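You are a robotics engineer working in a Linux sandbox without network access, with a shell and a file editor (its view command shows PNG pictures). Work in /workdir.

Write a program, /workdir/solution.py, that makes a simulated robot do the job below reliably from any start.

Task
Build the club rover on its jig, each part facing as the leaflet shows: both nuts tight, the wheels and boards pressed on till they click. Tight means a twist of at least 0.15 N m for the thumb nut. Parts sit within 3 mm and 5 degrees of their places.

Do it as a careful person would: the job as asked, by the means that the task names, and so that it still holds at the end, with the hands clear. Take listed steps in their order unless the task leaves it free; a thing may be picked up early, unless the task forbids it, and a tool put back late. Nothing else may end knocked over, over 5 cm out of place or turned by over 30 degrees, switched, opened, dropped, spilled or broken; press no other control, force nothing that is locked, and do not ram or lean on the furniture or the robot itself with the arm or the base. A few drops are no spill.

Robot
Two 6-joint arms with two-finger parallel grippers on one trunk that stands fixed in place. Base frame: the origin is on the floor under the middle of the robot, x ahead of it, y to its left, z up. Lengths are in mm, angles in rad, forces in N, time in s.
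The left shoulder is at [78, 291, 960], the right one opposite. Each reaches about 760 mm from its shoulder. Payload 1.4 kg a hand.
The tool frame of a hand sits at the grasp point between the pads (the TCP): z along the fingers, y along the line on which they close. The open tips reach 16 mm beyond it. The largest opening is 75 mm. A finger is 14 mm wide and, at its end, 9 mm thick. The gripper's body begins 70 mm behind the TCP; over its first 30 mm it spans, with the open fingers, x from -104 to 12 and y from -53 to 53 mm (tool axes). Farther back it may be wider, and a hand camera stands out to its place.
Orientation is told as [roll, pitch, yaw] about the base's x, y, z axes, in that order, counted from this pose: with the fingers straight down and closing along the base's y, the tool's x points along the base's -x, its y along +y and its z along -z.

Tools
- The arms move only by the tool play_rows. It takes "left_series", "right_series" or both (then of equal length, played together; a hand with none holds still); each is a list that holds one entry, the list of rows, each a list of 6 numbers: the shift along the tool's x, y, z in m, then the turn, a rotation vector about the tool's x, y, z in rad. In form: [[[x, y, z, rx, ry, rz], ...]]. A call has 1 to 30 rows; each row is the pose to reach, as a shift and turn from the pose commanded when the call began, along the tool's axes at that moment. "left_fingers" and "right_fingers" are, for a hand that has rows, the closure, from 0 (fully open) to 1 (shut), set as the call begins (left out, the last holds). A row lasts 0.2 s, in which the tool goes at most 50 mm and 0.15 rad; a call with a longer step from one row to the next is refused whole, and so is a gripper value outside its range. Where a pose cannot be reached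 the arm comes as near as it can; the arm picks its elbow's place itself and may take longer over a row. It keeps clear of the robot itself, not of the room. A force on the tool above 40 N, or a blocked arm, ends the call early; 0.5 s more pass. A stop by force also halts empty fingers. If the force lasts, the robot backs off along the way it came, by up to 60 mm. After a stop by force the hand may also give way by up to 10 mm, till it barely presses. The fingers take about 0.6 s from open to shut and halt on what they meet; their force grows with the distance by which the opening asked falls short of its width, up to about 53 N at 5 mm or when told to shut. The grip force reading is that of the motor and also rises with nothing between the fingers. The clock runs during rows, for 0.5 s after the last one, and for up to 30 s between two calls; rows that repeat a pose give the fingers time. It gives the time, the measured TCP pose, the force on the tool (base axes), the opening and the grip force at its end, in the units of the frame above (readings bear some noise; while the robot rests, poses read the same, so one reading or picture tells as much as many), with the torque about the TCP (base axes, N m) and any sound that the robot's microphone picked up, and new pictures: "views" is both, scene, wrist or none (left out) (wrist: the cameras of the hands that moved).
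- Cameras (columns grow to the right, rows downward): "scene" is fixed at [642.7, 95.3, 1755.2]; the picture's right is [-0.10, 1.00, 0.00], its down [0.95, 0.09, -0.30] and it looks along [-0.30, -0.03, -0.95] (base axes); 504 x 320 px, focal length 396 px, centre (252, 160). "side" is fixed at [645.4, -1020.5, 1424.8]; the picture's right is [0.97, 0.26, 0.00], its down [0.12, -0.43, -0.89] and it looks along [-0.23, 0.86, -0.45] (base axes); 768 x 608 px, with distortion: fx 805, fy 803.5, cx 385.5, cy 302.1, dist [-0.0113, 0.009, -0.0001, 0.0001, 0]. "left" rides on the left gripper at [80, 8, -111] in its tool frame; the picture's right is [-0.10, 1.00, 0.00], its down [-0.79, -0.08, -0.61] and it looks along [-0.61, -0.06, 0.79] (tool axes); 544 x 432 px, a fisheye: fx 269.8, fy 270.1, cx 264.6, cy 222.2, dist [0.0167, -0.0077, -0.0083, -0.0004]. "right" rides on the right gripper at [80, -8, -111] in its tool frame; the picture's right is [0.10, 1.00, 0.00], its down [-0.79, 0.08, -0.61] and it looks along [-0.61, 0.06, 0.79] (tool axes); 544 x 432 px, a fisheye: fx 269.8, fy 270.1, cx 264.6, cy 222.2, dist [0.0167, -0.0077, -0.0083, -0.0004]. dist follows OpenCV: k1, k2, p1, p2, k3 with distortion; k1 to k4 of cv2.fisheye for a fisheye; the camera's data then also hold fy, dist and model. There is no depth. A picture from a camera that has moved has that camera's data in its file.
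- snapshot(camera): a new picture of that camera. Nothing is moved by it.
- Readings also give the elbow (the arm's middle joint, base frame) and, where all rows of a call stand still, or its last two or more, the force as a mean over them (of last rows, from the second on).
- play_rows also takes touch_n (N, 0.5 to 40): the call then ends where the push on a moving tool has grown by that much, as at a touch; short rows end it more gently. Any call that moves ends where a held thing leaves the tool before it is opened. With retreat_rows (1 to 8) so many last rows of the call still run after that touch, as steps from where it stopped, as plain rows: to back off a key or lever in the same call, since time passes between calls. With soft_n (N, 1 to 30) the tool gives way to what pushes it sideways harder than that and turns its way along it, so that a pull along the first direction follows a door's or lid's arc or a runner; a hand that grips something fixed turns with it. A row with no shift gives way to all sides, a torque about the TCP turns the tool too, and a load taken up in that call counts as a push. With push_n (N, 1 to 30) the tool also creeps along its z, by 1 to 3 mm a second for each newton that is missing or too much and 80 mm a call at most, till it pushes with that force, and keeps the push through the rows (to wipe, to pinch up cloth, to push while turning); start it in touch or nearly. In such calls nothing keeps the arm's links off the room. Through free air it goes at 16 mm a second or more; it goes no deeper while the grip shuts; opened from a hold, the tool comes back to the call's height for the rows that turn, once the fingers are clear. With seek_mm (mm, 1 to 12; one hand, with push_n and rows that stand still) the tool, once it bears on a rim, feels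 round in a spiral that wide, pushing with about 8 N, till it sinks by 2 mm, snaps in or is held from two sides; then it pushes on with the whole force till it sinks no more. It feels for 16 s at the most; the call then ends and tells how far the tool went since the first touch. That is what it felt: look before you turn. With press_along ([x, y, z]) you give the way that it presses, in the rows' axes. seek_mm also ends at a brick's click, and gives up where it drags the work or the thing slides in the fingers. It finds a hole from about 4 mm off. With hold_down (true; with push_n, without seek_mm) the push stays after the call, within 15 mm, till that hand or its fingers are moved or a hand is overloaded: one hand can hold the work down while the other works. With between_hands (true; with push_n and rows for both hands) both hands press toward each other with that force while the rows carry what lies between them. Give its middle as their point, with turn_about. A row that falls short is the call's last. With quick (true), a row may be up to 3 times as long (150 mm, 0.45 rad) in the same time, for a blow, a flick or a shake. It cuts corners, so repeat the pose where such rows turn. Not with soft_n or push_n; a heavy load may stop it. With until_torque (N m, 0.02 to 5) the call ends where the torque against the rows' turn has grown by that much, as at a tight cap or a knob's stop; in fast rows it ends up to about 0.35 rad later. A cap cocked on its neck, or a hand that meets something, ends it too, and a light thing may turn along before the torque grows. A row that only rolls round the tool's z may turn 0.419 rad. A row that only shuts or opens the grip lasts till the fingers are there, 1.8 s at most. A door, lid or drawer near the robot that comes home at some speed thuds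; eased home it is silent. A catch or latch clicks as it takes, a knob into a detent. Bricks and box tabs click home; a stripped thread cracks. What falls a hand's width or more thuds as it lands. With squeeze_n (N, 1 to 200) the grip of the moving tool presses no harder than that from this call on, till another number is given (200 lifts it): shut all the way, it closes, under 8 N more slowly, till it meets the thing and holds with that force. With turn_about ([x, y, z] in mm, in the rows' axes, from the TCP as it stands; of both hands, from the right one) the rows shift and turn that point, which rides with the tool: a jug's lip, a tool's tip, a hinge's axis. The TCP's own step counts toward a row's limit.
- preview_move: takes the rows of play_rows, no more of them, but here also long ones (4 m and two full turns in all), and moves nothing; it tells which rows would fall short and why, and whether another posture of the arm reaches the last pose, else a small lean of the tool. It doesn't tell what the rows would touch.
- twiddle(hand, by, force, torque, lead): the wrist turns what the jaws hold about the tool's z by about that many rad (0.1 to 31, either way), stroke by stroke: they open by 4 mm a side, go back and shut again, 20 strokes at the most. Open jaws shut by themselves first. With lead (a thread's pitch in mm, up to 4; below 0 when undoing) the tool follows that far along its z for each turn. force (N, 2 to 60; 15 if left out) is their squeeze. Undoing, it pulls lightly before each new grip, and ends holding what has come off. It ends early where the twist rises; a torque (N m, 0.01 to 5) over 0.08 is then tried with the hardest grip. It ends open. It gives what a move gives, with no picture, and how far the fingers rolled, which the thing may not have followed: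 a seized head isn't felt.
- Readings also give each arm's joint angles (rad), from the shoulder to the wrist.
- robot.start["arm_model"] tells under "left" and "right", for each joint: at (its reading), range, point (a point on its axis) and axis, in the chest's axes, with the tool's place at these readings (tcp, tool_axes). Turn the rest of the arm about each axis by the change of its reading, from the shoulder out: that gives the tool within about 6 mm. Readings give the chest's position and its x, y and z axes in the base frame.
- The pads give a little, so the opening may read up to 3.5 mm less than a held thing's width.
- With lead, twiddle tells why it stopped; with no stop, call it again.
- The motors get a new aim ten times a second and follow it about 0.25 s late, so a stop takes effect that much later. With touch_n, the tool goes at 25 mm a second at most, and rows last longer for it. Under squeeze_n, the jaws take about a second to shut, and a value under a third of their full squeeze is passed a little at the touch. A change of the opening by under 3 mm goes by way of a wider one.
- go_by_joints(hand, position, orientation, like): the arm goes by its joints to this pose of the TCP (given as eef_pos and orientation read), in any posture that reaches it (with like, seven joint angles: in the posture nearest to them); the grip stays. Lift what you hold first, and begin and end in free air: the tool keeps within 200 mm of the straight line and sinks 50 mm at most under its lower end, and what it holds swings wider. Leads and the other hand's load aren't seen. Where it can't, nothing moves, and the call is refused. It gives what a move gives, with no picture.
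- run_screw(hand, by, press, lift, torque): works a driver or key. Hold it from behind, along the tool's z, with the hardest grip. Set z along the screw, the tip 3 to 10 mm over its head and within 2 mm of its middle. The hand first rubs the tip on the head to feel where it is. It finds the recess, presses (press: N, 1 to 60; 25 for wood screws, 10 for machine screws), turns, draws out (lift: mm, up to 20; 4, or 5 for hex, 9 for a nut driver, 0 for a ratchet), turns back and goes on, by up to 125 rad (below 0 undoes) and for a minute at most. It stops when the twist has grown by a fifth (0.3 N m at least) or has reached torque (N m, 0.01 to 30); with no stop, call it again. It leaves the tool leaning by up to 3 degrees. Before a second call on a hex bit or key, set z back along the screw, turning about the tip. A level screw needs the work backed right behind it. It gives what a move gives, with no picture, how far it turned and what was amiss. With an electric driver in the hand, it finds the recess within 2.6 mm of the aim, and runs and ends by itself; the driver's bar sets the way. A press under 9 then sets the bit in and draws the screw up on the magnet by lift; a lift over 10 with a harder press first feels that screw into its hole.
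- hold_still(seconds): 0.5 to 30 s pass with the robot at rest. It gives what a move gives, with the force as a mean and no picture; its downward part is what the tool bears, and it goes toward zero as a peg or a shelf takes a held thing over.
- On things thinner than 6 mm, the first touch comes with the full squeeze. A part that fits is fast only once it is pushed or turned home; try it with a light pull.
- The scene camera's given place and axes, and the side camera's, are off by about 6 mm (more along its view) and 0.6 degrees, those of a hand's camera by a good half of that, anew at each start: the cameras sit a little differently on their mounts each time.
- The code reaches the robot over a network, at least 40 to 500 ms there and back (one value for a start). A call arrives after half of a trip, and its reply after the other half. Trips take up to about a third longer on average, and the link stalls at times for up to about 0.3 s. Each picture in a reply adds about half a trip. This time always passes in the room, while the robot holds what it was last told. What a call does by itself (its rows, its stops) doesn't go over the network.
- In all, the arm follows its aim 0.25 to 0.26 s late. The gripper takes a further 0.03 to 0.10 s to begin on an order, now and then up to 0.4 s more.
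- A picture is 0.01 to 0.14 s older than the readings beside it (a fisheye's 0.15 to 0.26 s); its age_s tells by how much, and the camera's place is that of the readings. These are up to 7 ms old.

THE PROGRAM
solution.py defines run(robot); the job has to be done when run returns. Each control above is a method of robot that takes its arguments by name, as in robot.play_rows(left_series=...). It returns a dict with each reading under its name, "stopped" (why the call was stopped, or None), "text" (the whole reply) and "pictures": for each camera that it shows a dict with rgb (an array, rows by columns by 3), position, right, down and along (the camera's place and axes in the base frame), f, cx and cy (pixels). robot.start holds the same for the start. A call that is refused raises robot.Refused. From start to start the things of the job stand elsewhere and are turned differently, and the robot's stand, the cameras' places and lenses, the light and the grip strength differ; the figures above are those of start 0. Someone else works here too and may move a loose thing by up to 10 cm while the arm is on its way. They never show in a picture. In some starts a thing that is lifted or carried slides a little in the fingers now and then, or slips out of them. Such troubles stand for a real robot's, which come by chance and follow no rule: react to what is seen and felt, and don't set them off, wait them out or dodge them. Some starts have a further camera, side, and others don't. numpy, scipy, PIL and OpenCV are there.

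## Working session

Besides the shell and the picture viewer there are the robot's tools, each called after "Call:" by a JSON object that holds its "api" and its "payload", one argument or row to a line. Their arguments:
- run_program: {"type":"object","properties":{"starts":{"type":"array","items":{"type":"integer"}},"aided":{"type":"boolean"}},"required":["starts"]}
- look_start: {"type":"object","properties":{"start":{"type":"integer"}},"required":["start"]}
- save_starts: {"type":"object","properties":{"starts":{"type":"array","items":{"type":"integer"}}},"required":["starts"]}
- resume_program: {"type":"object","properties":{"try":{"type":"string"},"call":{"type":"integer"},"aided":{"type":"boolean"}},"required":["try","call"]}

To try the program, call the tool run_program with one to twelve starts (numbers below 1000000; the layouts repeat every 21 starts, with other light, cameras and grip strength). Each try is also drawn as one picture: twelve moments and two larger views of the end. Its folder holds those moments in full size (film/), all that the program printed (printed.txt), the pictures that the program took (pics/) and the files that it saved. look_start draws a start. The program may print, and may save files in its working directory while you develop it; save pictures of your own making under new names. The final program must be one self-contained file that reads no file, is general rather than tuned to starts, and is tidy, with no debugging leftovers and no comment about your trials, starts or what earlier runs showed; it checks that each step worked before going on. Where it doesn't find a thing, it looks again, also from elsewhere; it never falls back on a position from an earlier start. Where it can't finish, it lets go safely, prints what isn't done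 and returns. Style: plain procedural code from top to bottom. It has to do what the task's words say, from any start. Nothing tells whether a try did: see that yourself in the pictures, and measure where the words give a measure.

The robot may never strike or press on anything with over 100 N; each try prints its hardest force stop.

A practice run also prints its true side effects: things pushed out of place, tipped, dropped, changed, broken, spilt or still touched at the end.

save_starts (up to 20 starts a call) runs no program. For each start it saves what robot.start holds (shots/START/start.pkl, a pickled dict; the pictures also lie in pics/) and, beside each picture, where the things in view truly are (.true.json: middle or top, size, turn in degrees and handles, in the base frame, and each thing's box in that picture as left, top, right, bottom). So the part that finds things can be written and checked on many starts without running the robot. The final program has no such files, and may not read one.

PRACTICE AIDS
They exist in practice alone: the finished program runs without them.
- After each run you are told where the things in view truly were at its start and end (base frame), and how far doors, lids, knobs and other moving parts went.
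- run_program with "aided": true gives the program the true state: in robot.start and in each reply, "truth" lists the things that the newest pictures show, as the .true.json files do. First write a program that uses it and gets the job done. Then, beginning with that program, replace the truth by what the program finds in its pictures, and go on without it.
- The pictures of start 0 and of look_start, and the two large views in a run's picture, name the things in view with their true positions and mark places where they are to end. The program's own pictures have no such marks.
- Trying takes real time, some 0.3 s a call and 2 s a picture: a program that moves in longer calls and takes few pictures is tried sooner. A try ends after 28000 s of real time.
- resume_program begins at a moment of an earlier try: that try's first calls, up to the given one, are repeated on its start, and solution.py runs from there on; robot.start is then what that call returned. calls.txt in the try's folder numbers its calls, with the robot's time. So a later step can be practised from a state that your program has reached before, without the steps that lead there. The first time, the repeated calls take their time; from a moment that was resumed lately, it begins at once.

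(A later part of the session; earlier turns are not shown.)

```bash
cd /workdir; ls; ls dev dev/src; wc -l dev/src/*; ls runs | tail -30; cat solution.py
```

```text
dev
pics
runs
shots
solution.py
start0
v
dev:
W.pkl
__pycache__
ba.pkl
ba.py
ba2.pkl
ba2.py
build.py
c2.py
cam.py
ch.pkl
crop.py
dv.py
e1.py
e2.py
e3.py
e4.py
e5.py
e6.py
ex.py
f_ch.py
f_g.py
f_g2.py
f_g3.py
f_k.py
f_m.py
f_p.py
f_w.py
f_w2.py
kin.py
lib.py
mfit.py
mont.py
o1.py
o2.py
src
sub.py
t1.py
t10.py
t11.py
t12.py
t13.py
t2.py
t3.py
t4.py
t5.py
t6.py
t7.py
t8.py
t9.py
t_cal.py
t_cal2.py
t_dir.py
t_jig.py
t_m.py
t_reach.py
t_x.py
tab.py
tri.py
vis.py
vw.py
xp.py

dev/src:
a_geom.py
b_solid.py
c_models.py
c_parts.py
d_track.py
e_calib.py
g_clear.py
h_move.py
i_find.py
i_search.py
j_plan.py
k_handle.py
l_turn.py
m_main.py
   205 dev/src/a_geom.py
   108 dev/src/b_solid.py
    72 dev/src/c_models.py
   185 dev/src/c_parts.py
    72 dev/src/d_track.py
   182 dev/src/e_calib.py
    72 dev/src/g_clear.py
   251 dev/src/h_move.py
    75 dev/src/i_find.py
   298 dev/src/i_search.py
   146 dev/src/j_plan.py
   299 dev/src/k_handle.py
    69 dev/src/l_turn.py
    93 dev/src/m_main.py
  2127 total
027_start11
028_start11
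029_start11
030_start10
030_start4
031_start4
032_start105
032_start106
032_start107
032_start108
032_start110
032_start111
032_start112
032_start113
032_start114
032_start117
032_start118
032_start119
033_start108
033_start113
033_start2
034_start10
034_start11
034_start15
034_start16
034_start17
034_start18
034_start19
034_start20
034_start4
import sys; sys.path.insert(0,'/workdir/dev')
from ex import *
def touch(job):
    arm=job.arms['right']; log=[]; P=np.array([170.,-20,750])
    for p in job.parts:
        if p.pose is not None: print(p.name,p.pose[:3,3].round(),end='; ')
    maps=height_map(job)
    for gap,tilt,roll in ((30,55,0),(30,65,0),(30,80,0),(30,65,30),(30,65,-30),(30,65,60),(0,60,90),(0,75,90),(0,60,-90),(70,60,90),(0,55,125),(0,45,180),(0,60,180)):
        best=None
        for arm in job.arms.values():
          for x in range(-330,331,15):
            for y in range(-130,131,15):
                T=np.array([pointing((x,y,750),h,tilt)@turn(2,np.radians(roll)) for h in range(0,360,15)])
                T[:,2,3]-=carry(T[0],np.r_[body_points(gap),pad_points(gap)])[:,2].min()-750
                room=solve(job,arm,T)[1]; T=T[room>.15]
                if not len(T): continue
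                c=clearance(maps[2],T,np.r_[body_points(gap),pad_points(gap)][np.argsort(carry(T[0],np.r_[body_points(gap),pad_points(gap)])[:,2])[8:]])
                low=carry(T,np.r_[body_points(gap),pad_points(gap)]); low=low[np.arange(len(T)),low[...,2].argmin(1)]
                ok=(abs(low[:,0])<340)&(low[:,1]>-145)&(low[:,1]<125)&(clearance(maps[2],T,body_points(gap))>-.1)
                c=np.where(ok,clearance(np.where(maps[2]>751,maps[2],600),T,np.r_[body_points(gap),pad_points(gap)]),-99)
                if c.max()>(best[0] if best else 5): best=(c.max(),arm,T[c.argmax()])
        if not best: print('no spot',gap,tilt,roll); continue
        _,arm,T=best
        try:
            travel_to(job,arm,shift(0,0,25)@T,gap); look(job,arm); creep(job,arm,shift(0,0,12)@T); creep(job,arm,shift(0,0,8)@T); look(job,arm); o=[]
            for d in range(4,-40,-4):
                play(job,arm,np.linspace(aimed(arm),joints_for(job,arm,shift(0,0,d)@T)+arm.lead,4)[1:]); z=actual(job,arm)[2,3]-T[2,3]; o.append(round(z,1))
                if z-d>6: break
            v=look(job,arm); A=actual(job,arm); log.append((gap,tilt,roll,A))
            print(arm.hand,gap,tilt,roll,'room',round(best[0]),np.array(o),'seen',round(v.score,2),'model low',(carry(A,body_points(gap))[:,2].min()-750).round(1),(carry(A,pad_points(gap))[:,2].min()-750).round(1),'up',A[2,:3].round(2),'h',(A[2,3]-750).round(1))
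            creep(job,arm,shift(0,0,25)@T,5)
        except Trouble as e: print(e)
    pickle.dump(log,open('touch.pkl','wb'))
def run(robot):
    s=layout(robot); job=start_job(Spy(robot))
    try: look_round(job)
    except Trouble as e: print('TROUBLE',e)
    if s==11: return touch(job)
    for p in job.parts:
        try: locate(job,p)
        except Trouble as e: print('TROUBLE',e)
    for p in job.parts:
        print(p.name[:8], None if p.pose is None else round(min(norm(p.spot-x[0]) for x in truth(s,NAMES[p.kind.name])),1),end='; ')
    ckpt(job,'0'); save()
```

```bash
cd /workdir/dev/src; cat a_geom.py b_solid.py c_models.py c_parts.py
```

```text
"""Builds the club rover on its jig.

Lengths are in mm. Poses are 4 x 4 matrices in the jig frame unless said otherwise: its origin lies on the
floor under the middle of the chassis, x runs along the wheels' axle, y toward the leaflet and z up.
"""
from contextlib import suppress
from functools import lru_cache
from types import SimpleNamespace as Record

import cv2
import numpy as np
from scipy.ndimage import gaussian_filter
from scipy.spatial import ConvexHull
from scipy.spatial.transform import Rotation

HANDS = ("left", "right")
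OTHER = {"left": "right", "right": "left"}
EYE = np.eye(4)
UP = np.array([0, 0, 1.0])


class Trouble(Exception):
    """A step did not work out as planned."""


# ---------------------------------------------------------------- poses

def shift(*xyz):
    pose = np.eye(4)
    pose[:3, 3] = np.ravel(xyz)
    return pose


def turn(axis, angle):
    """Pose (or stack of poses) turned about a coordinate axis."""
    angle = np.asarray(angle, float)
    pose = np.zeros(angle.shape + (4, 4))
    i, j = (axis + 1) % 3, (axis + 2) % 3
    pose[..., axis, axis] = pose[..., 3, 3] = 1
    pose[..., i, i] = pose[..., j, j] = np.cos(angle)
    pose[..., j, i] = np.sin(angle)
    pose[..., i, j] = -np.sin(angle)
    return pose


def pose_of(axes, place):
    pose = shift(place)
    pose[:3, :3] = axes
    return pose


def inverse(pose):
    back = np.zeros_like(pose)
    back[..., :3, :3] = np.swapaxes(pose[..., :3, :3], -1, -2)
    back[..., :3, 3] = -(back[..., :3, :3] @ pose[..., :3, 3:])[..., 0]
    back[..., 3, 3] = 1
    return back


def from_step(step):
    """Pose from a shift and a rotation vector."""
    return pose_of(Rotation.from_rotvec(step[3:]).as_matrix(), step[:3])


def to_step(pose):
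    return np.concatenate([pose[..., :3, 3], Rotation.from_matrix(pose[..., :3, :3]).as_rotvec()], -1)


def carry(pose, points):
    """Points moved by a pose, or by each of a stack of poses."""
    if pose.ndim == 2:
        return points @ pose[:3, :3].T + pose[:3, 3]
    return points @ np.swapaxes(pose[..., :3, :3], -1, -2) + pose[..., None, :3, 3]


def norm(vectors):
    return np.linalg.norm(vectors, axis=-1)


def unit(vector):
    return vector / (norm(vector)[..., None] + 1e-12)


def apart(a, b):
    """Distance and angle (degrees) between two poses."""
    step = to_step(inverse(a) @ b)
    return norm(step[..., :3]), np.degrees(norm(step[..., 3:]))


# ---------------------------------------------------------------- the arms' geometry (robot's base frame)

ARM_FOOT = {"left": np.array([60.0, 300, 960]), "right": np.array([60.0, -300, 960])}
SHOULDER, UPPER_ARM, FOREARM, WRIST, HAND = 20.0, 264.0, (245.0, 0, 60.0), 74.0, (44.0, 0, 166.3)
JOINT_LOW = np.array([-2.5, -1.535, 0.035, -1.535, -1.535, -2.059])
JOINT_HIGH = np.array([2.5, 2.059, 3.054, 1.535, 1.535, 2.059])
FINGERS_DOWN = np.diag([-1.0, 1, -1])


def link_poses(hand, q):
    """Upper arm, forearm, both wrist links and tool at these joint angles."""
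    upper = shift(ARM_FOOT[hand]) @ turn(2, q[..., 0]) @ shift(SHOULDER, 0, 0) @ turn(1, q[..., 1])
    fore = upper @ shift(0, 0, UPPER_ARM) @ turn(1, q[..., 2] - np.pi / 2)
    wrist = fore @ shift(FOREARM) @ turn(1, q[..., 3] + np.pi / 2)
    flange = wrist @ shift(0, 0, WRIST) @ turn(0, q[..., 4])
    return upper, fore, wrist, flange, flange @ turn(2, q[..., 5]) @ shift(HAND)


def tool_pose(hand, q):
    return link_poses(hand, q)[-1]


def joint_angles(hand, tool):
    """Joint angles for tool poses, and the room left to the nearest limit (negative: out of reach)."""
    x, z = tool[..., :3, 0], tool[..., :3, 2]
    centre = tool[..., :3, 3] - HAND[0] * x - HAND[2] * z - ARM_FOOT[hand]
    swing = np.arctan2(centre[..., 1], centre[..., 0])
    cos, sin = np.cos(swing), np.sin(swing)
    pitch = np.arctan2(-z[..., 2], z[..., 0] * cos + z[..., 1] * sin)
    lean = np.arcsin(np.clip(z[..., 0] * sin - z[..., 1] * cos, -1, 1))
    out = np.hypot(centre[..., 0], centre[..., 1]) - SHOULDER - WRIST * np.cos(pitch)
    up = centre[..., 2] + WRIST * np.sin(pitch)
    span, fore = np.hypot(out, up), np.hypot(FOREARM[0], FOREARM[2])
    bend = np.arccos(np.clip((span ** 2 - UPPER_ARM ** 2 - fore ** 2) / (2 * UPPER_ARM * fore), -1, 1))
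    shoulder = np.arctan2(out, up) - np.arctan2(fore * np.sin(bend), UPPER_ARM + fore * np.cos(bend))
    elbow = bend + np.arctan2(FOREARM[2], FOREARM[0])
    level = np.stack([-np.sin(pitch) * cos, -np.sin(pitch) * sin, -np.cos(pitch)], -1)
    roll = np.arctan2((np.cross(level, x) * z).sum(-1), (level * x).sum(-1))
    q = np.stack([swing, shoulder, elbow, pitch - shoulder - elbow + np.pi / 2, lean, roll], -1)
    room = np.minimum(q - JOINT_LOW, JOINT_HIGH - q).min(-1)
    return q, np.minimum(room, (UPPER_ARM + fore - span) / 100)


def read_pose(reply, hand):
    axes = Rotation.from_euler("xyz", reply[hand + "_orientation"]).as_matrix() @ FINGERS_DOWN
    return pose_of(axes, reply[hand + "_eef_pos"])


def pointing(place, heading, tilt=0.0):
    """Tool pose with the fingers tilted from straight down toward a heading (both in degrees)."""
    return shift(place) @ turn(2, np.radians(heading)) @ turn(1, -np.radians(tilt)) @ pose_of(FINGERS_DOWN, (0, 0, 0))


# ---------------------------------------------------------------- cameras

def camera_pose(picture):
    u, _, v = np.linalg.svd(np.array([picture["right"], picture["down"], picture["along"]]).T)
    return pose_of(u @ v, picture["position"])


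def project(view, points):
    """Pixels of points given in the camera's axes."""
    x, y, z = points[..., 0], points[..., 1], points[..., 2]
    if view.fisheye:
        radius = np.hypot(x, y) + 1e-9
        angle = np.arctan2(radius, z)
        scale = angle * np.polyval(view.bend, np.minimum(angle * angle, 1.9)) / radius
    else:
        z = np.maximum(z, 1)
        scale = np.polyval(view.bend, np.minimum((x * x + y * y) / (z * z), 1)) / z
    return np.stack([x * scale, y * scale], -1) * view.focal + view.centre


def rays(view, pixels):
    """Unit rays through pixels, in the camera's axes."""
    flat = (pixels - view.centre) / view.focal
    radius = norm(flat)[..., None] + 1e-9
    angle = radius
    for _ in range(4):
        angle = radius / np.polyval(view.bend, np.minimum(angle * angle, 1.9))
    if not view.fisheye:
        angle = np.arctan(angle)
    return np.concatenate([flat / radius * np.sin(angle), np.cos(angle)], -1)


def in_picture(view, pixels):
    inside = ((pixels > 3) & (pixels < np.array(view.rgb.shape[1::-1]) - 4)).all(-1)
    return inside & (norm(pixels - view.centre) < view.focal[0]) if view.fisheye else inside


def sample(image, pixels):
    """Values of an image at a 2-D array of pixels."""
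    return cv2.remap(image, pixels.astype(np.float32), None, cv2.INTER_LINEAR, borderMode=cv2.BORDER_REPLICATE)


def pixel_grid(view, pitch):
    rows, columns = view.rgb.shape[:2]
    grid = np.mgrid[pitch // 2:columns:pitch, pitch // 2:rows:pitch].reshape(2, -1).T
    return grid[in_picture(view, grid)]


def new_view(picture, pose):
    """A picture with its lens and the pose of its camera."""
    fisheye = picture.get("model") == "fisheye"
    k = list(picture["dist"]) if picture.get("dist") is not None else [0] * 5
    view = Record(rgb=picture["rgb"], pose=pose, fisheye=fisheye, near=[], hand=None,
                  bend=k[3::-1] + [1] if fisheye else [k[4], k[1], k[0], 1],
                  focal=np.array([picture["f"], picture.get("fy") or picture["f"]]),
                  centre=np.array([picture["cx"], picture["cy"]]) - 0.5)
    set_gain(view, np.ones(3))
    return view


def set_gain(view, gain):
    view.gain = np.float32(gain)
    view.image = cv2.GaussianBlur(view.rgb * view.gain, (0, 0), 0.6)


# ---------------------------------------------------------------- painted convex solids

# Typical colour, and how widely the brightness varies.
PAINTS = {
    "mat": (82, 118, 101, 1), "wood": (158, 137, 92, 1), "table": (199, 204, 198, 1), "paper": (209, 211, 207, 1),
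    "blue": (28, 59, 127, 1), "navy": (71, 98, 127, 1), "white": (195, 203, 205, 1.2), "socket": (48, 53, 60, 1),
    "slot": (34, 36, 37, 1), "stud": (90, 78, 47, 1.5), "steel": (120, 128, 124, 2.2), "grey": (58, 60, 66, 1.2),
    "black": (30, 31, 33, 1.1), "brass": (112, 91, 33, 2), "bore": (55, 42, 15, 1.3), "yellow": (210, 183, 33, 1.2),
    "red": (180, 40, 37, 1.1), "hole": (55, 35, 32, 1.5), "orange": (155, 66, 24, 1.3), "hub": (100, 106, 100, 1.4),
    "cell": (39, 128, 70, 1.1), "copper": (160, 80, 42, 1.3), "green": (29, 90, 46, 1.1), "maroon": (138, 35, 31, 1.1),
    "trimmer": (45, 90, 185, 1), "teal": (28, 92, 96, 1.2), "mesh": (70, 76, 79, 1.2), "gold": (150, 135, 75, 1.6),
}
PAINT_INDEX = {name: index for index, name in enumerate(PAINTS)}


def tone(rgb):
    """Two hue values and the log of the brightness, scaled so that 1 is a typical spread."""
    red, green, blue = np.moveaxis(np.asarray(rgb, np.float32), -1, 0)
    total = red + green + blue + 60
    return np.stack([11 * (red - green) / total, 6.5 * (red + green - 2 * blue) / total, 2.2 * np.log(total)], -1)


COLOURS = np.array([paint[:3] for paint in PAINTS.values()], float)
TONES = tone(COLOURS)
TONE_SPREADS = np.array([(1, 1, paint[3]) for paint in PAINTS.values()], np.float32)


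def likeness(tones, paint):
    """From 1 to 0: how well tones fit a paint. Paint -1 is unknown."""
    unlike = (((tones - TONES[paint]) / TONE_SPREADS[paint]) ** 2).sum(-1)
    return np.where(paint < 0, 0.5, 1 / (1 + unlike / 2.5))


def loft(paint, *rings):
    """Convex solid through rings of corners."""
    rings = np.array(rings, float)
    corners = rings.reshape(-1, 3)
    planes = ConvexHull(corners).equations
    planes = planes[np.unique(planes.round(4) + 0.0, axis=0, return_index=True)[1]]
    edges = np.concatenate([np.stack([rings, np.roll(rings, 1, 1)], 2), np.stack([rings[:-1], rings[1:]], 2)])
    middle = (corners.min(0) + corners.max(0)) / 2
    return Record(paint=PAINT_INDEX[paint], planes=planes, edges=edges.reshape(-1, 2, 3), corners=corners,
                  middle=middle, radius=norm(corners - middle).max())


def box(paint, *spans):
    """Each span is a pair of bounds, or a width about zero."""
    x, y, z = [(-span / 2, span / 2) if np.isscalar(span) else span for span in spans]
    return loft(paint, *[[(x[0], y[0], h), (x[1], y[0], h), (x[1], y[1], h), (x[0], y[1], h)] for h in z])


def about(middle, width):
    return middle - width / 2, middle + width / 2


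def rod(paint, axis, middle, *stations, sides=16):
    """Round solid along an axis; each station is a place on the axis and the diameter there."""
    angles = np.arange(sides) * 2 * np.pi / sides
    circle = np.c_[np.cos(angles), np.sin(angles)] * (1 + (np.pi / sides) ** 2 / 3) / 2
    return loft(paint, *[np.insert(circle * across + middle, axis, at, 1) for at, across in stations])


def moved(solid, pose):
    normals = solid.planes[:, :3] @ pose[:3, :3].T
    return Record(paint=solid.paint, planes=np.c_[normals, solid.planes[:, 3] - normals @ pose[:3, 3]], edges=carry(pose, solid.edges),
                  corners=carry(pose, solid.corners), middle=carry(pose, solid.middle), radius=solid.radius)


def model(solids, pitch=2.0, counts=None):
    """Solids with points along their edges."""
    edges = np.concatenate([solid.edges for solid in solids])
    owner = np.repeat(np.arange(len(solids)), [len(solid.edges) for solid in solids])
    along = edges[:, 1] - edges[:, 0]
    if counts is None:
        counts = np.maximum(1, np.round(norm(along) / np.maximum(pitch, 0.35 * np.sqrt(norm(along))))).astype(int)
    edge = np.repeat(np.arange(len(edges)), counts)
    share = np.concatenate([(np.arange(count) + 0.5) / count for count in counts])
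    return Record(solids=solids, counts=counts, points=edges[edge, 0] + along[edge] * share[:, None],
                  along=unit(along[edge]), owner=owner[edge], corners=np.concatenate([s.corners for s in solids]),
                  middles=np.array([s.middle for s in solids]), radii=np.array([s.radius for s in solids]))


def cast(scene, eye, directions):
    """What rays from the pose `eye` meet in a list of (model, pose): depth, paint, index in the list, solid."""
    depth = np.full(len(directions), 1e4)
    paint, thing, piece = np.full((3, len(directions)), -1)
    for index, (shape, pose) in enumerate(scene):
        local = inverse(pose) @ eye
        origin, ways = local[:3, 3], directions @ local[:3, :3].T
        toward = shape.middles - origin
        tangent = (toward ** 2).sum(1) - shape.radii ** 2
        passes = (toward @ ways.T > np.sqrt(np.maximum(tangent, 0))[:, None]) | (tangent < 0)[:, None]
        for number in np.flatnonzero(passes.any(1)):
            solid, chosen = shape.solids[number], np.flatnonzero(passes[number])
            slope = solid.planes[:, :3] @ ways[chosen].T + 1e-12
            reach = -(solid.planes[:, :3] @ origin + solid.planes[:, 3])[:, None] / slope
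            enters, leaves = np.where(slope < 0, reach, -1e9).max(0), np.where(slope > 0, reach, 1e9).min(0)
            hit = (enters < leaves) & (enters > 0) & (enters < depth[chosen])
            chosen = chosen[hit]
            depth[chosen], paint[chosen], thing[chosen], piece[chosen] = enters[hit], solid.paint, index, number
    return depth, paint, thing, piece


def distance_to(shape, points):
    """Lower bound of each point's distance from a model; negative inside."""
    return np.min([(points @ s.planes[:, :3].T + s.planes[:, 3]).max(-1) for s in shape.solids], 0)


# ---------------------------------------------------------------- the bench, the chassis and the gripper

TABLE, MAT, DECK = 740.0, 750.0, 773.6
SIDES = (-1, 1)
STUD = (27.3, 56.15)
STUD_TOP, SOCKET_TOP = DECK + 40.3, DECK + 8.4
BATTERY_BAY, MOTOR_BAY = (0.0, 47.75), (46.55, 46.2)
CONTROLLER_SOCKET, SONAR_SOCKET, LINE_SOCKET = (18.16, -20.8), (0.0, -59.1), (0.0, -80.3)


def frame(paint, x, y, z, wall):
    return [box(paint, (x[0], x[0] + wall), y, z), box(paint, (x[1] - wall, x[1]), y, z),
            box(paint, (x[0] + wall, x[1] - wall), (y[0], y[0] + wall), z),
            box(paint, (x[0] + wall, x[1] - wall), (y[1] - wall, y[1]), z)]


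def socket(x, y, width, length):
    return [box("socket", about(x, width), about(y, length), (DECK, SOCKET_TOP)),
            box("slot", about(x, width - 4.9), about(y, length - 4.9), (SOCKET_TOP, SOCKET_TOP + 0.02))]


def chassis_solids():
    walls = (DECK, DECK + 5.5)
    solids = [box("blue", 120, 172, (DECK - 1.8, DECK))]
    solids += frame("white", (-19, 19), about(BATTERY_BAY[1], 64.3), walls, 2.37)
    solids += socket(*SONAR_SOCKET, 15.9, 7.3) + socket(*LINE_SOCKET, 26.05, 7.3)
    for side in SIDES:
        stud = (side * STUD[0], STUD[1])
        solids += frame("white", about(side * MOTOR_BAY[0], 24.9), about(MOTOR_BAY[1], 71.35), walls, 2.37)
        solids += socket(side * CONTROLLER_SOCKET[0], CONTROLLER_SOCKET[1], 7.3, 44.05)
        solids += [rod("stud", 2, stud, (DECK, 7.6), (DECK + 22.4, 7.6), sides=12),
                   rod("steel", 2, stud, (DECK + 22.4, 4.7), (STUD_TOP, 4.7), sides=12)]
    return solids


def bench_solids():
    """The table, both work boards and the wooden blocks that are fixed to the green one."""
    block = 765.5
    solids = [box("table", (-500, 620), (-204.3, 560), (TABLE - 30, TABLE)),
              box("wood", 720, (-164.9, 144.9), (TABLE, MAT - 0.02)), box("mat", 712.5, (-161.1, 141.1), (MAT - 1, MAT)),
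              box("wood", (366.2, 606), (65.9, 486), (TABLE, MAT - 0.02)), box("navy", (370, 602), (69.7, 482), (MAT - 1, MAT)),
              box("paper", (-346.2, -245.5), (-159.3, -144.8), (MAT, MAT + 0.2)),
              box("wood", about(260.4, 89), (-79.6, 99.8), (MAT, block))]
    for x, y, width, length in ((242.2, 61.2, 2.6, 41.3), (278.6, 61.2, 2.6, 41.3), (260.4, -9.5, 10.8, 2.6), (260.4, -71.7, 20.8, 2.6)):
        solids.append(box("slot", about(x, width), about(y, length), (block, block + 0.02)))
    for side in SIDES:
        solids += [box("wood", about(side * 64.85, 7.5), (-49.8, -15.4), (MAT, 772.7)),
                   box("wood", about(side * 47.8, 14.4), (87, 92.3), (MAT, 772.3)),
                   box("wood", about(side * 48.7, 12.3), (-93.5, -88.2), (MAT, 772.7)),
                   box("wood", about(side * 48, 14.8), 172, (MAT, 771.6)),
                   box("wood", about(side * 160.8, 29.4), about(65.5, 58.2), (MAT, 760.2)),
                   box("wood", about(-260.8 + side * 35.1, 7.4), about(-80, 39.4), (MAT, 757.8))]
    return solids


def finger_solids(gap):
    """Both fingers in the tool's frame. Each section: z, x from and to, thickness at both of these."""
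    sections = ((15.5, -4.6, 5.8, 2.7, 2.7), (6.3, -13.6, 6.1, 3.4, 4.3), (-12, -26.8, 6.3, 4, 7.3), (-38.4, -60, 6.3, 4, 18.3))
    solids = []
    for side in SIDES:
        rings = [[(x, side * (gap / 2 + y), z) for x, y in ((back, 0), (front, 0), (front, thick), (back, thin))]
                 for z, back, front, thin, thick in sections]
        solids += [loft("grey", near, far) for near, far in zip(rings, rings[1:])]
    return solids


BENCH = model(bench_solids(), 3)
CHASSIS = model(chassis_solids(), 2)
SETTING = model(BENCH.solids + CHASSIS.solids, 3)
PALM = model([box("grey", (-104, 12), 130, (-111, -44)), box("grey", (-70, 6), 125, (-44, -38.4))])


# ---------------------------------------------------------------- the parts, each in the axes that it has when built in

def battery_solids():
    solids = [box("black", 31.8, 57.6, (-10, -2))] + frame("black", (-15.9, 15.9), (-28.8, 28.8), (-2, 5.3), 1.5)
    for side in SIDES:
        solids += [rod("cell", 1, (side * 7.4, 1.5), (-side * 24.9, 14.4), (side * 12.8, 14.4)),
                   rod("copper", 1, (side * 7.4, 1.5), (side * 12.8, 14.4), (side * 24.9, 14.4))]
    return solids


def bevelled(paint, width, height, bevel, y):
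    x, z = width / 2, height / 2
    ring = [(x, z - bevel), (x - bevel, z), (bevel - x, z), (-x, z - bevel)]
    ring += [(-a, -b) for a, b in ring]
    return loft(paint, *[[(a, at, b) for a, b in ring] for at in y])


def motor_solids():
    return [bevelled("yellow", 18.8, 21.8, 1, (-3.7, 32)), box("yellow", 8.6, (-15, -3.7), 21.6),
            bevelled("steel", 15, 18.8, 3.4, (-27, -3.7)), bevelled("black", 16.3, 18.7, 1, (-31.2, -27)),
            rod("white", 0, (SHAFT_Y, 0), (9.4, 7.5), (15, 7.5), sides=12),
            rod("white", 0, (SHAFT_Y, 0), (15, 4.7), (22.8, 4.7), sides=12)]


def clamp_solids():
    return [box("red", 108, 22, 8)] + [rod("hole", 2, (side * 27.1, 0), (-4.02, 6.3), (4.02, 6.3), sides=12) for side in SIDES]


def nut_solids():
    return [rod("brass", 2, (0, 0), (-2, 22.7), (6.4, 22.7), (7, 21.5), sides=24), rod("brass", 2, (0, 0), (-7, 13), (-2, 13)),
            rod("bore", 2, (0, 0), (-7.02, 5.5), (7.02, 5.5), sides=10)]


def wheel_solids():
    return [rod("black", 0, (0, 0), (-8, 52), (-6, 56), (6, 56), (8, 52), sides=32),
            rod("orange", 0, (0, 0), (0, 41.7), (8.02, 41.7), sides=24), rod("hub", 0, (0, 0), (-8.02, 41.4), (0, 41.4), sides=24)]


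def controller_solids():
    solids = [box("green", 43.9, 52, (-1.6, 0)), box("steel", 12.7, (10, 25.5), (0, 9)),
              box("black", 12.9, about(-6.1, 12.9), (0, 1.5)), box("red", about(12, 4.6), about(-18.2, 4.6), (0, 2.8))]
    for side in SIDES:
        x = side * CONTROLLER_SOCKET[0]
        solids += [box("black", about(x, 6.8), 42.5, (-8.6, -1.6)), box("gold", about(x, 0.8), 39, (-14.7, -8.6))]
    return solids


def line_sensor_solids():
    return [box("maroon", 75.8, 28.7, (-1.6, 0)), box("black", 75.6, (-14, -2.9), (-24.6, -1.6)),
            box("black", 24.2, about(10.7, 6.5), (-8.6, -1.6)), box("gold", 19, about(10.7, 0.8), (-14.7, -8.6))
            ] + [box("trimmer", about(14 * place, 4.7), about(-7.6, 4.7), (0, 2.9)) for place in range(-2, 3)]


def sonar_solids():
    solids = [box("teal", 45, 1.6, 20.6), box("black", 14, 6.5, (-15.4, -8.5)), box("gold", 9.2, 0.8, (-21.5, -15.4)),
              box("black", 25, (0.8, 2), 8)]
    for side in SIDES:
        solids += [rod("steel", 1, (side * 13, 0), (-12.6, 15.6), (-0.8, 15.6)),
                   rod("mesh", 1, (side * 13, 0), (-12.62, 12.3), (-12, 12.3))]
    return solids


# The room that the gripper takes. A finger's steps: z from and to, back edge, thickness. The body's blocks: x, half width, z.
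FINGER_STEPS = ((5.5, 16, -7, 9), (-13, 5.5, -31, 10), (-30, -13, -52, 17), (-44, -30, -62, 22))
BODY_BLOCKS = (((-104, 12), 55, (-100, -44)), ((-95, 5), 50, (-200, -100)), ((66, 95), 22, (-136, -106)), ((12, 66), 12, (-130, -112)))


def pad_points(gap, outside=True):
    """Points on the bulk of both fingers, or on their inner faces alone, in the tool's frame."""
    points = []
    for start, end, back, thick in FINGER_STEPS:
        for z in np.arange(end, start, -6.2 if end > 0 else -9):
            for x in np.linspace(back, 7, int((7 - back) / (4.6 - min(z, 0) / 8)) + 1):
                points += [(x, side * (gap / 2 + y * thick), z) for side in SIDES for y in ((0, 0.5, 1) if outside else (0,))]
    return np.array(points)


def body_points(gap):
    """Points on the gripper's body, its camera and the wrist, in the tool's frame."""
    points = []
    for x, y, z in BODY_BLOCKS:
        y = max(y, gap / 2 + 27) if y > 50 else y
        counts = [int((b - a) / 22) + 2 for a, b in (x, (-y, y), z)]
        grid = np.stack(np.meshgrid(*[np.linspace(0, 1, count) for count in counts]), -1).reshape(-1, 3)
        grid = grid[((grid == 0) | (grid == 1)).any(1)]
        points.append(grid * (x[1] - x[0], 2 * y, z[1] - z[0]) + (x[0], -y, z[0]))
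    return np.concatenate(points)


@lru_cache(None)
def gripper_room(width):
    """The room that a gripper takes as it opens a little from this width."""
    solids = [box("grey", x, 2 * y + 10 * (y > 50), z) for x, y, z in BODY_BLOCKS]
    solids += [box("grey", (back, 7), sorted((side * width / 2, side * (width / 2 + thick + 4))), (start, end))
               for start, end, back, thick in FINGER_STEPS for side in SIDES]
    return model(solids, 50)


def grasps_of(shape, pinches):
    """Tool poses in a part's frame, their widths and costs. A pinch is an axis, a width, a cost and spots to hold."""
    poses, widths, costs = [], [], []
    for axis, width, cost, spots in pinches:
        skin = np.r_[pad_points(width + 1.5, False), pad_points(width + 9, False)]
        for rank, spot in enumerate(spots):
            for way in SIDES:
                start = pose_of(np.roll(np.diag([1.0, way, way]), axis - 1, 0), spot)
                for depth in (4, 8, 12):
                    tools = start @ turn(1, np.radians(np.arange(0, 360, 5))) @ shift(0, 0, -depth)
                    tools = tools[distance_to(shape, carry(tools, skin)).min(1) > 0]
                    tools = tools[distance_to(shape, carry(tools, body_points(width)[::3])).min(1) > 6]
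                    poses += list(tools)
                    widths += [width] * len(tools)
                    costs += [cost + 0.5 * rank / len(spots) + (depth / 12) ** 2 * 0.5] * len(tools)
    return Record(poses=np.array(poses), widths=np.array(widths), costs=np.array(costs))


def resting_poses(shape, turns):
    """The ways in which a part can lie on a level floor through the origin, each with the angle that tips it over."""
    volumes = np.array([ConvexHull(solid.corners).volume for solid in shape.solids])
    weight_at = volumes @ shape.middles / volumes.sum()
    rests = []
    for plane in np.unique(ConvexHull(shape.corners).equations.round(5), axis=0):
        axes = Rotation.align_vectors([(0, 0, -1)], [plane[:3]])[0].as_matrix()
        height = -(plane[:3] @ weight_at + plane[3])
        pose = pose_of(axes, (0, 0, height)) @ shift(-weight_at)
        corners = carry(pose, shape.corners)
        margin = -ConvexHull(corners[corners[:, 2] < 0.1, :2], qhull_options="QJ").equations[:, 2].max()
        rests.append(Record(pose=pose, tipping=np.degrees(np.arctan2(margin, height))))
    kept = []
    for rest in sorted(rests, key=lambda rest: -rest.tipping):
        if rest.tipping > 1 and all(((other.pose @ turns)[:, 2, :3] @ rest.pose[2, :3]).max() < 0.985 for other in kept):
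            kept.append(rest)
    return kept


def new_kind(name, solids, telling, pinches, turns=(EYE,), round_about=None):
    """`turns` leave the part as it is; a round part may turn freely about one axis."""
    shape = model(solids, 1.5)
    if round_about is not None:
        turns = turn(round_about, np.radians(np.arange(0, 360, 15)))
    return Record(name=name, shape=shape, turns=np.array(turns), round_about=round_about, pinches=pinches, grasps=None,
                  telling=telling.split(), looks=None,
                  rests=resting_poses(shape, np.array(turns)),
                  middle=(shape.corners.min(0) + shape.corners.max(0)) / 2, radius=np.ptp(shape.corners, axis=0).max() / 2)


SHAFT_Y = 20.3
HALF_TURNS = [turn(axis, np.pi) for axis in range(3)]
BATTERY = new_kind("battery holder", battery_solids(), "cell copper",
                   [(0, 32, 0, [(0, y, z) for y in (0, -12, -20, -26) for z in (1, 3)]), (1, 57.5, 0, [(0, 0, 1)])], (EYE, HALF_TURNS[2]))
MOTOR = new_kind("motor", motor_solids(), "yellow",
                 [(0, 18.8, 0, [(0, y, z) for y in (0, -13, -20, -25, -29) for z in (1.5, -2)]), (2, 22.2, 0, [(0, 4, 0)])])
CLAMP = new_kind("clamp", clamp_solids(), "red", [(1, 22, 0, [(x, 0, 0) for x in (0, 12, -12, 44, -44)])], [EYE] + HALF_TURNS)
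NUT = new_kind("thumb nut", nut_solids(), "brass", [(1, 22.7, 0, [(0, 0, 3), (0, 0, 5)])], round_about=2)
WHEEL = new_kind("wheel", wheel_solids(), "black orange", [(1, 56, 0, [(0, 0, 0), (3, 0, 0)]), (0, 16, 2.5, [(0, 0, 24)])], round_about=0)
CONTROLLER = new_kind("controller", controller_solids(), "green", [(0, 43.9, 0, [(0, 0, -1), (0, -8, -1)]), (1, 52, 0, [(0, 0, -1)])])
LINE_SENSOR = new_kind("line sensor", line_sensor_solids(), "maroon",
                       [(1, 28.7, 0, [(x, 0, -2) for x in (0, 14, -14, 28, -28)]),
                        (2, 24.6, 0, [(x, -8.5, -12.3) for x in (7, -7, 21, -21, 34, -34)])])
SONAR = new_kind("sonar", sonar_solids(), "teal",
                 [(0, 45, 0, [(0, -1, 2), (0, -1, 6)]), (1, 13.4, 0, [(13, -5.9, 2), (-13, -5.9, 2)]),
                  (2, 20.6, 0.3, [(16, 0, 0), (-16, 0, 0)]), (2, 15.6, 0, [(13, -8.5, 0), (-13, -8.5, 0)])])


def new_parts():
    """The parts in the leaflet's order, each with its place, the way that it goes in and how far."""
    def part(kind, home, stroke, drop, way=(0, 0, -1), side=0, plug=(0, 0, 0), foot=None):
        return Record(kind=kind, name={-1: "left ", 0: "", 1: "right "}[side] + kind.name, home=home, stroke=stroke, drop=drop,
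                      way=np.array(way, float), side=side, plug=np.array(plug, float), foot=foot,
                      clicks=kind in (WHEEL, CONTROLLER, LINE_SENSOR, SONAR), pose=None, spot=None, views=[], plain=False,
                      done=False, fast=False, tries=0)
    axle, board = DECK + 11.2, SOCKET_TOP + 8.6
    parts = [part(BATTERY, shift(*BATTERY_BAY, DECK + 10), 5.5, 2, foot=(16, 29, 10))]
    parts += [part(MOTOR, shift(side * MOTOR_BAY[0], MOTOR_BAY[1], axle) @ turn(1, np.pi * (side < 0)), 5.5, 2, side=side,
                   foot=(9.4, 32.3, 11.2)) for side in SIDES]
    parts += [part(CLAMP, shift(0, STUD[1], DECK + 26.4), 18, 7)]
    parts += [part(NUT, shift(side * STUD[0], STUD[1], DECK + 37.4), 10, 4, side=side) for side in SIDES]
    parts += [part(WHEEL, shift(side * 69.0, MOTOR_BAY[1] + SHAFT_Y, axle) @ turn(2, np.pi * (side < 0)), 8, 0, (-side, 0, 0), side)
              for side in SIDES]
    parts += [part(CONTROLLER, shift(0, CONTROLLER_SOCKET[1], board), 6, 2, plug=(0, 0, -14)),
              part(LINE_SENSOR, shift(0, LINE_SOCKET[1] - 10.7, board), 6, 2, plug=(0, 10.7, -14)),
              part(SONAR, shift(*SONAR_SOCKET, SOCKET_TOP + 15.4), 6, 0, plug=(0, 0, -21))]
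    return parts
```

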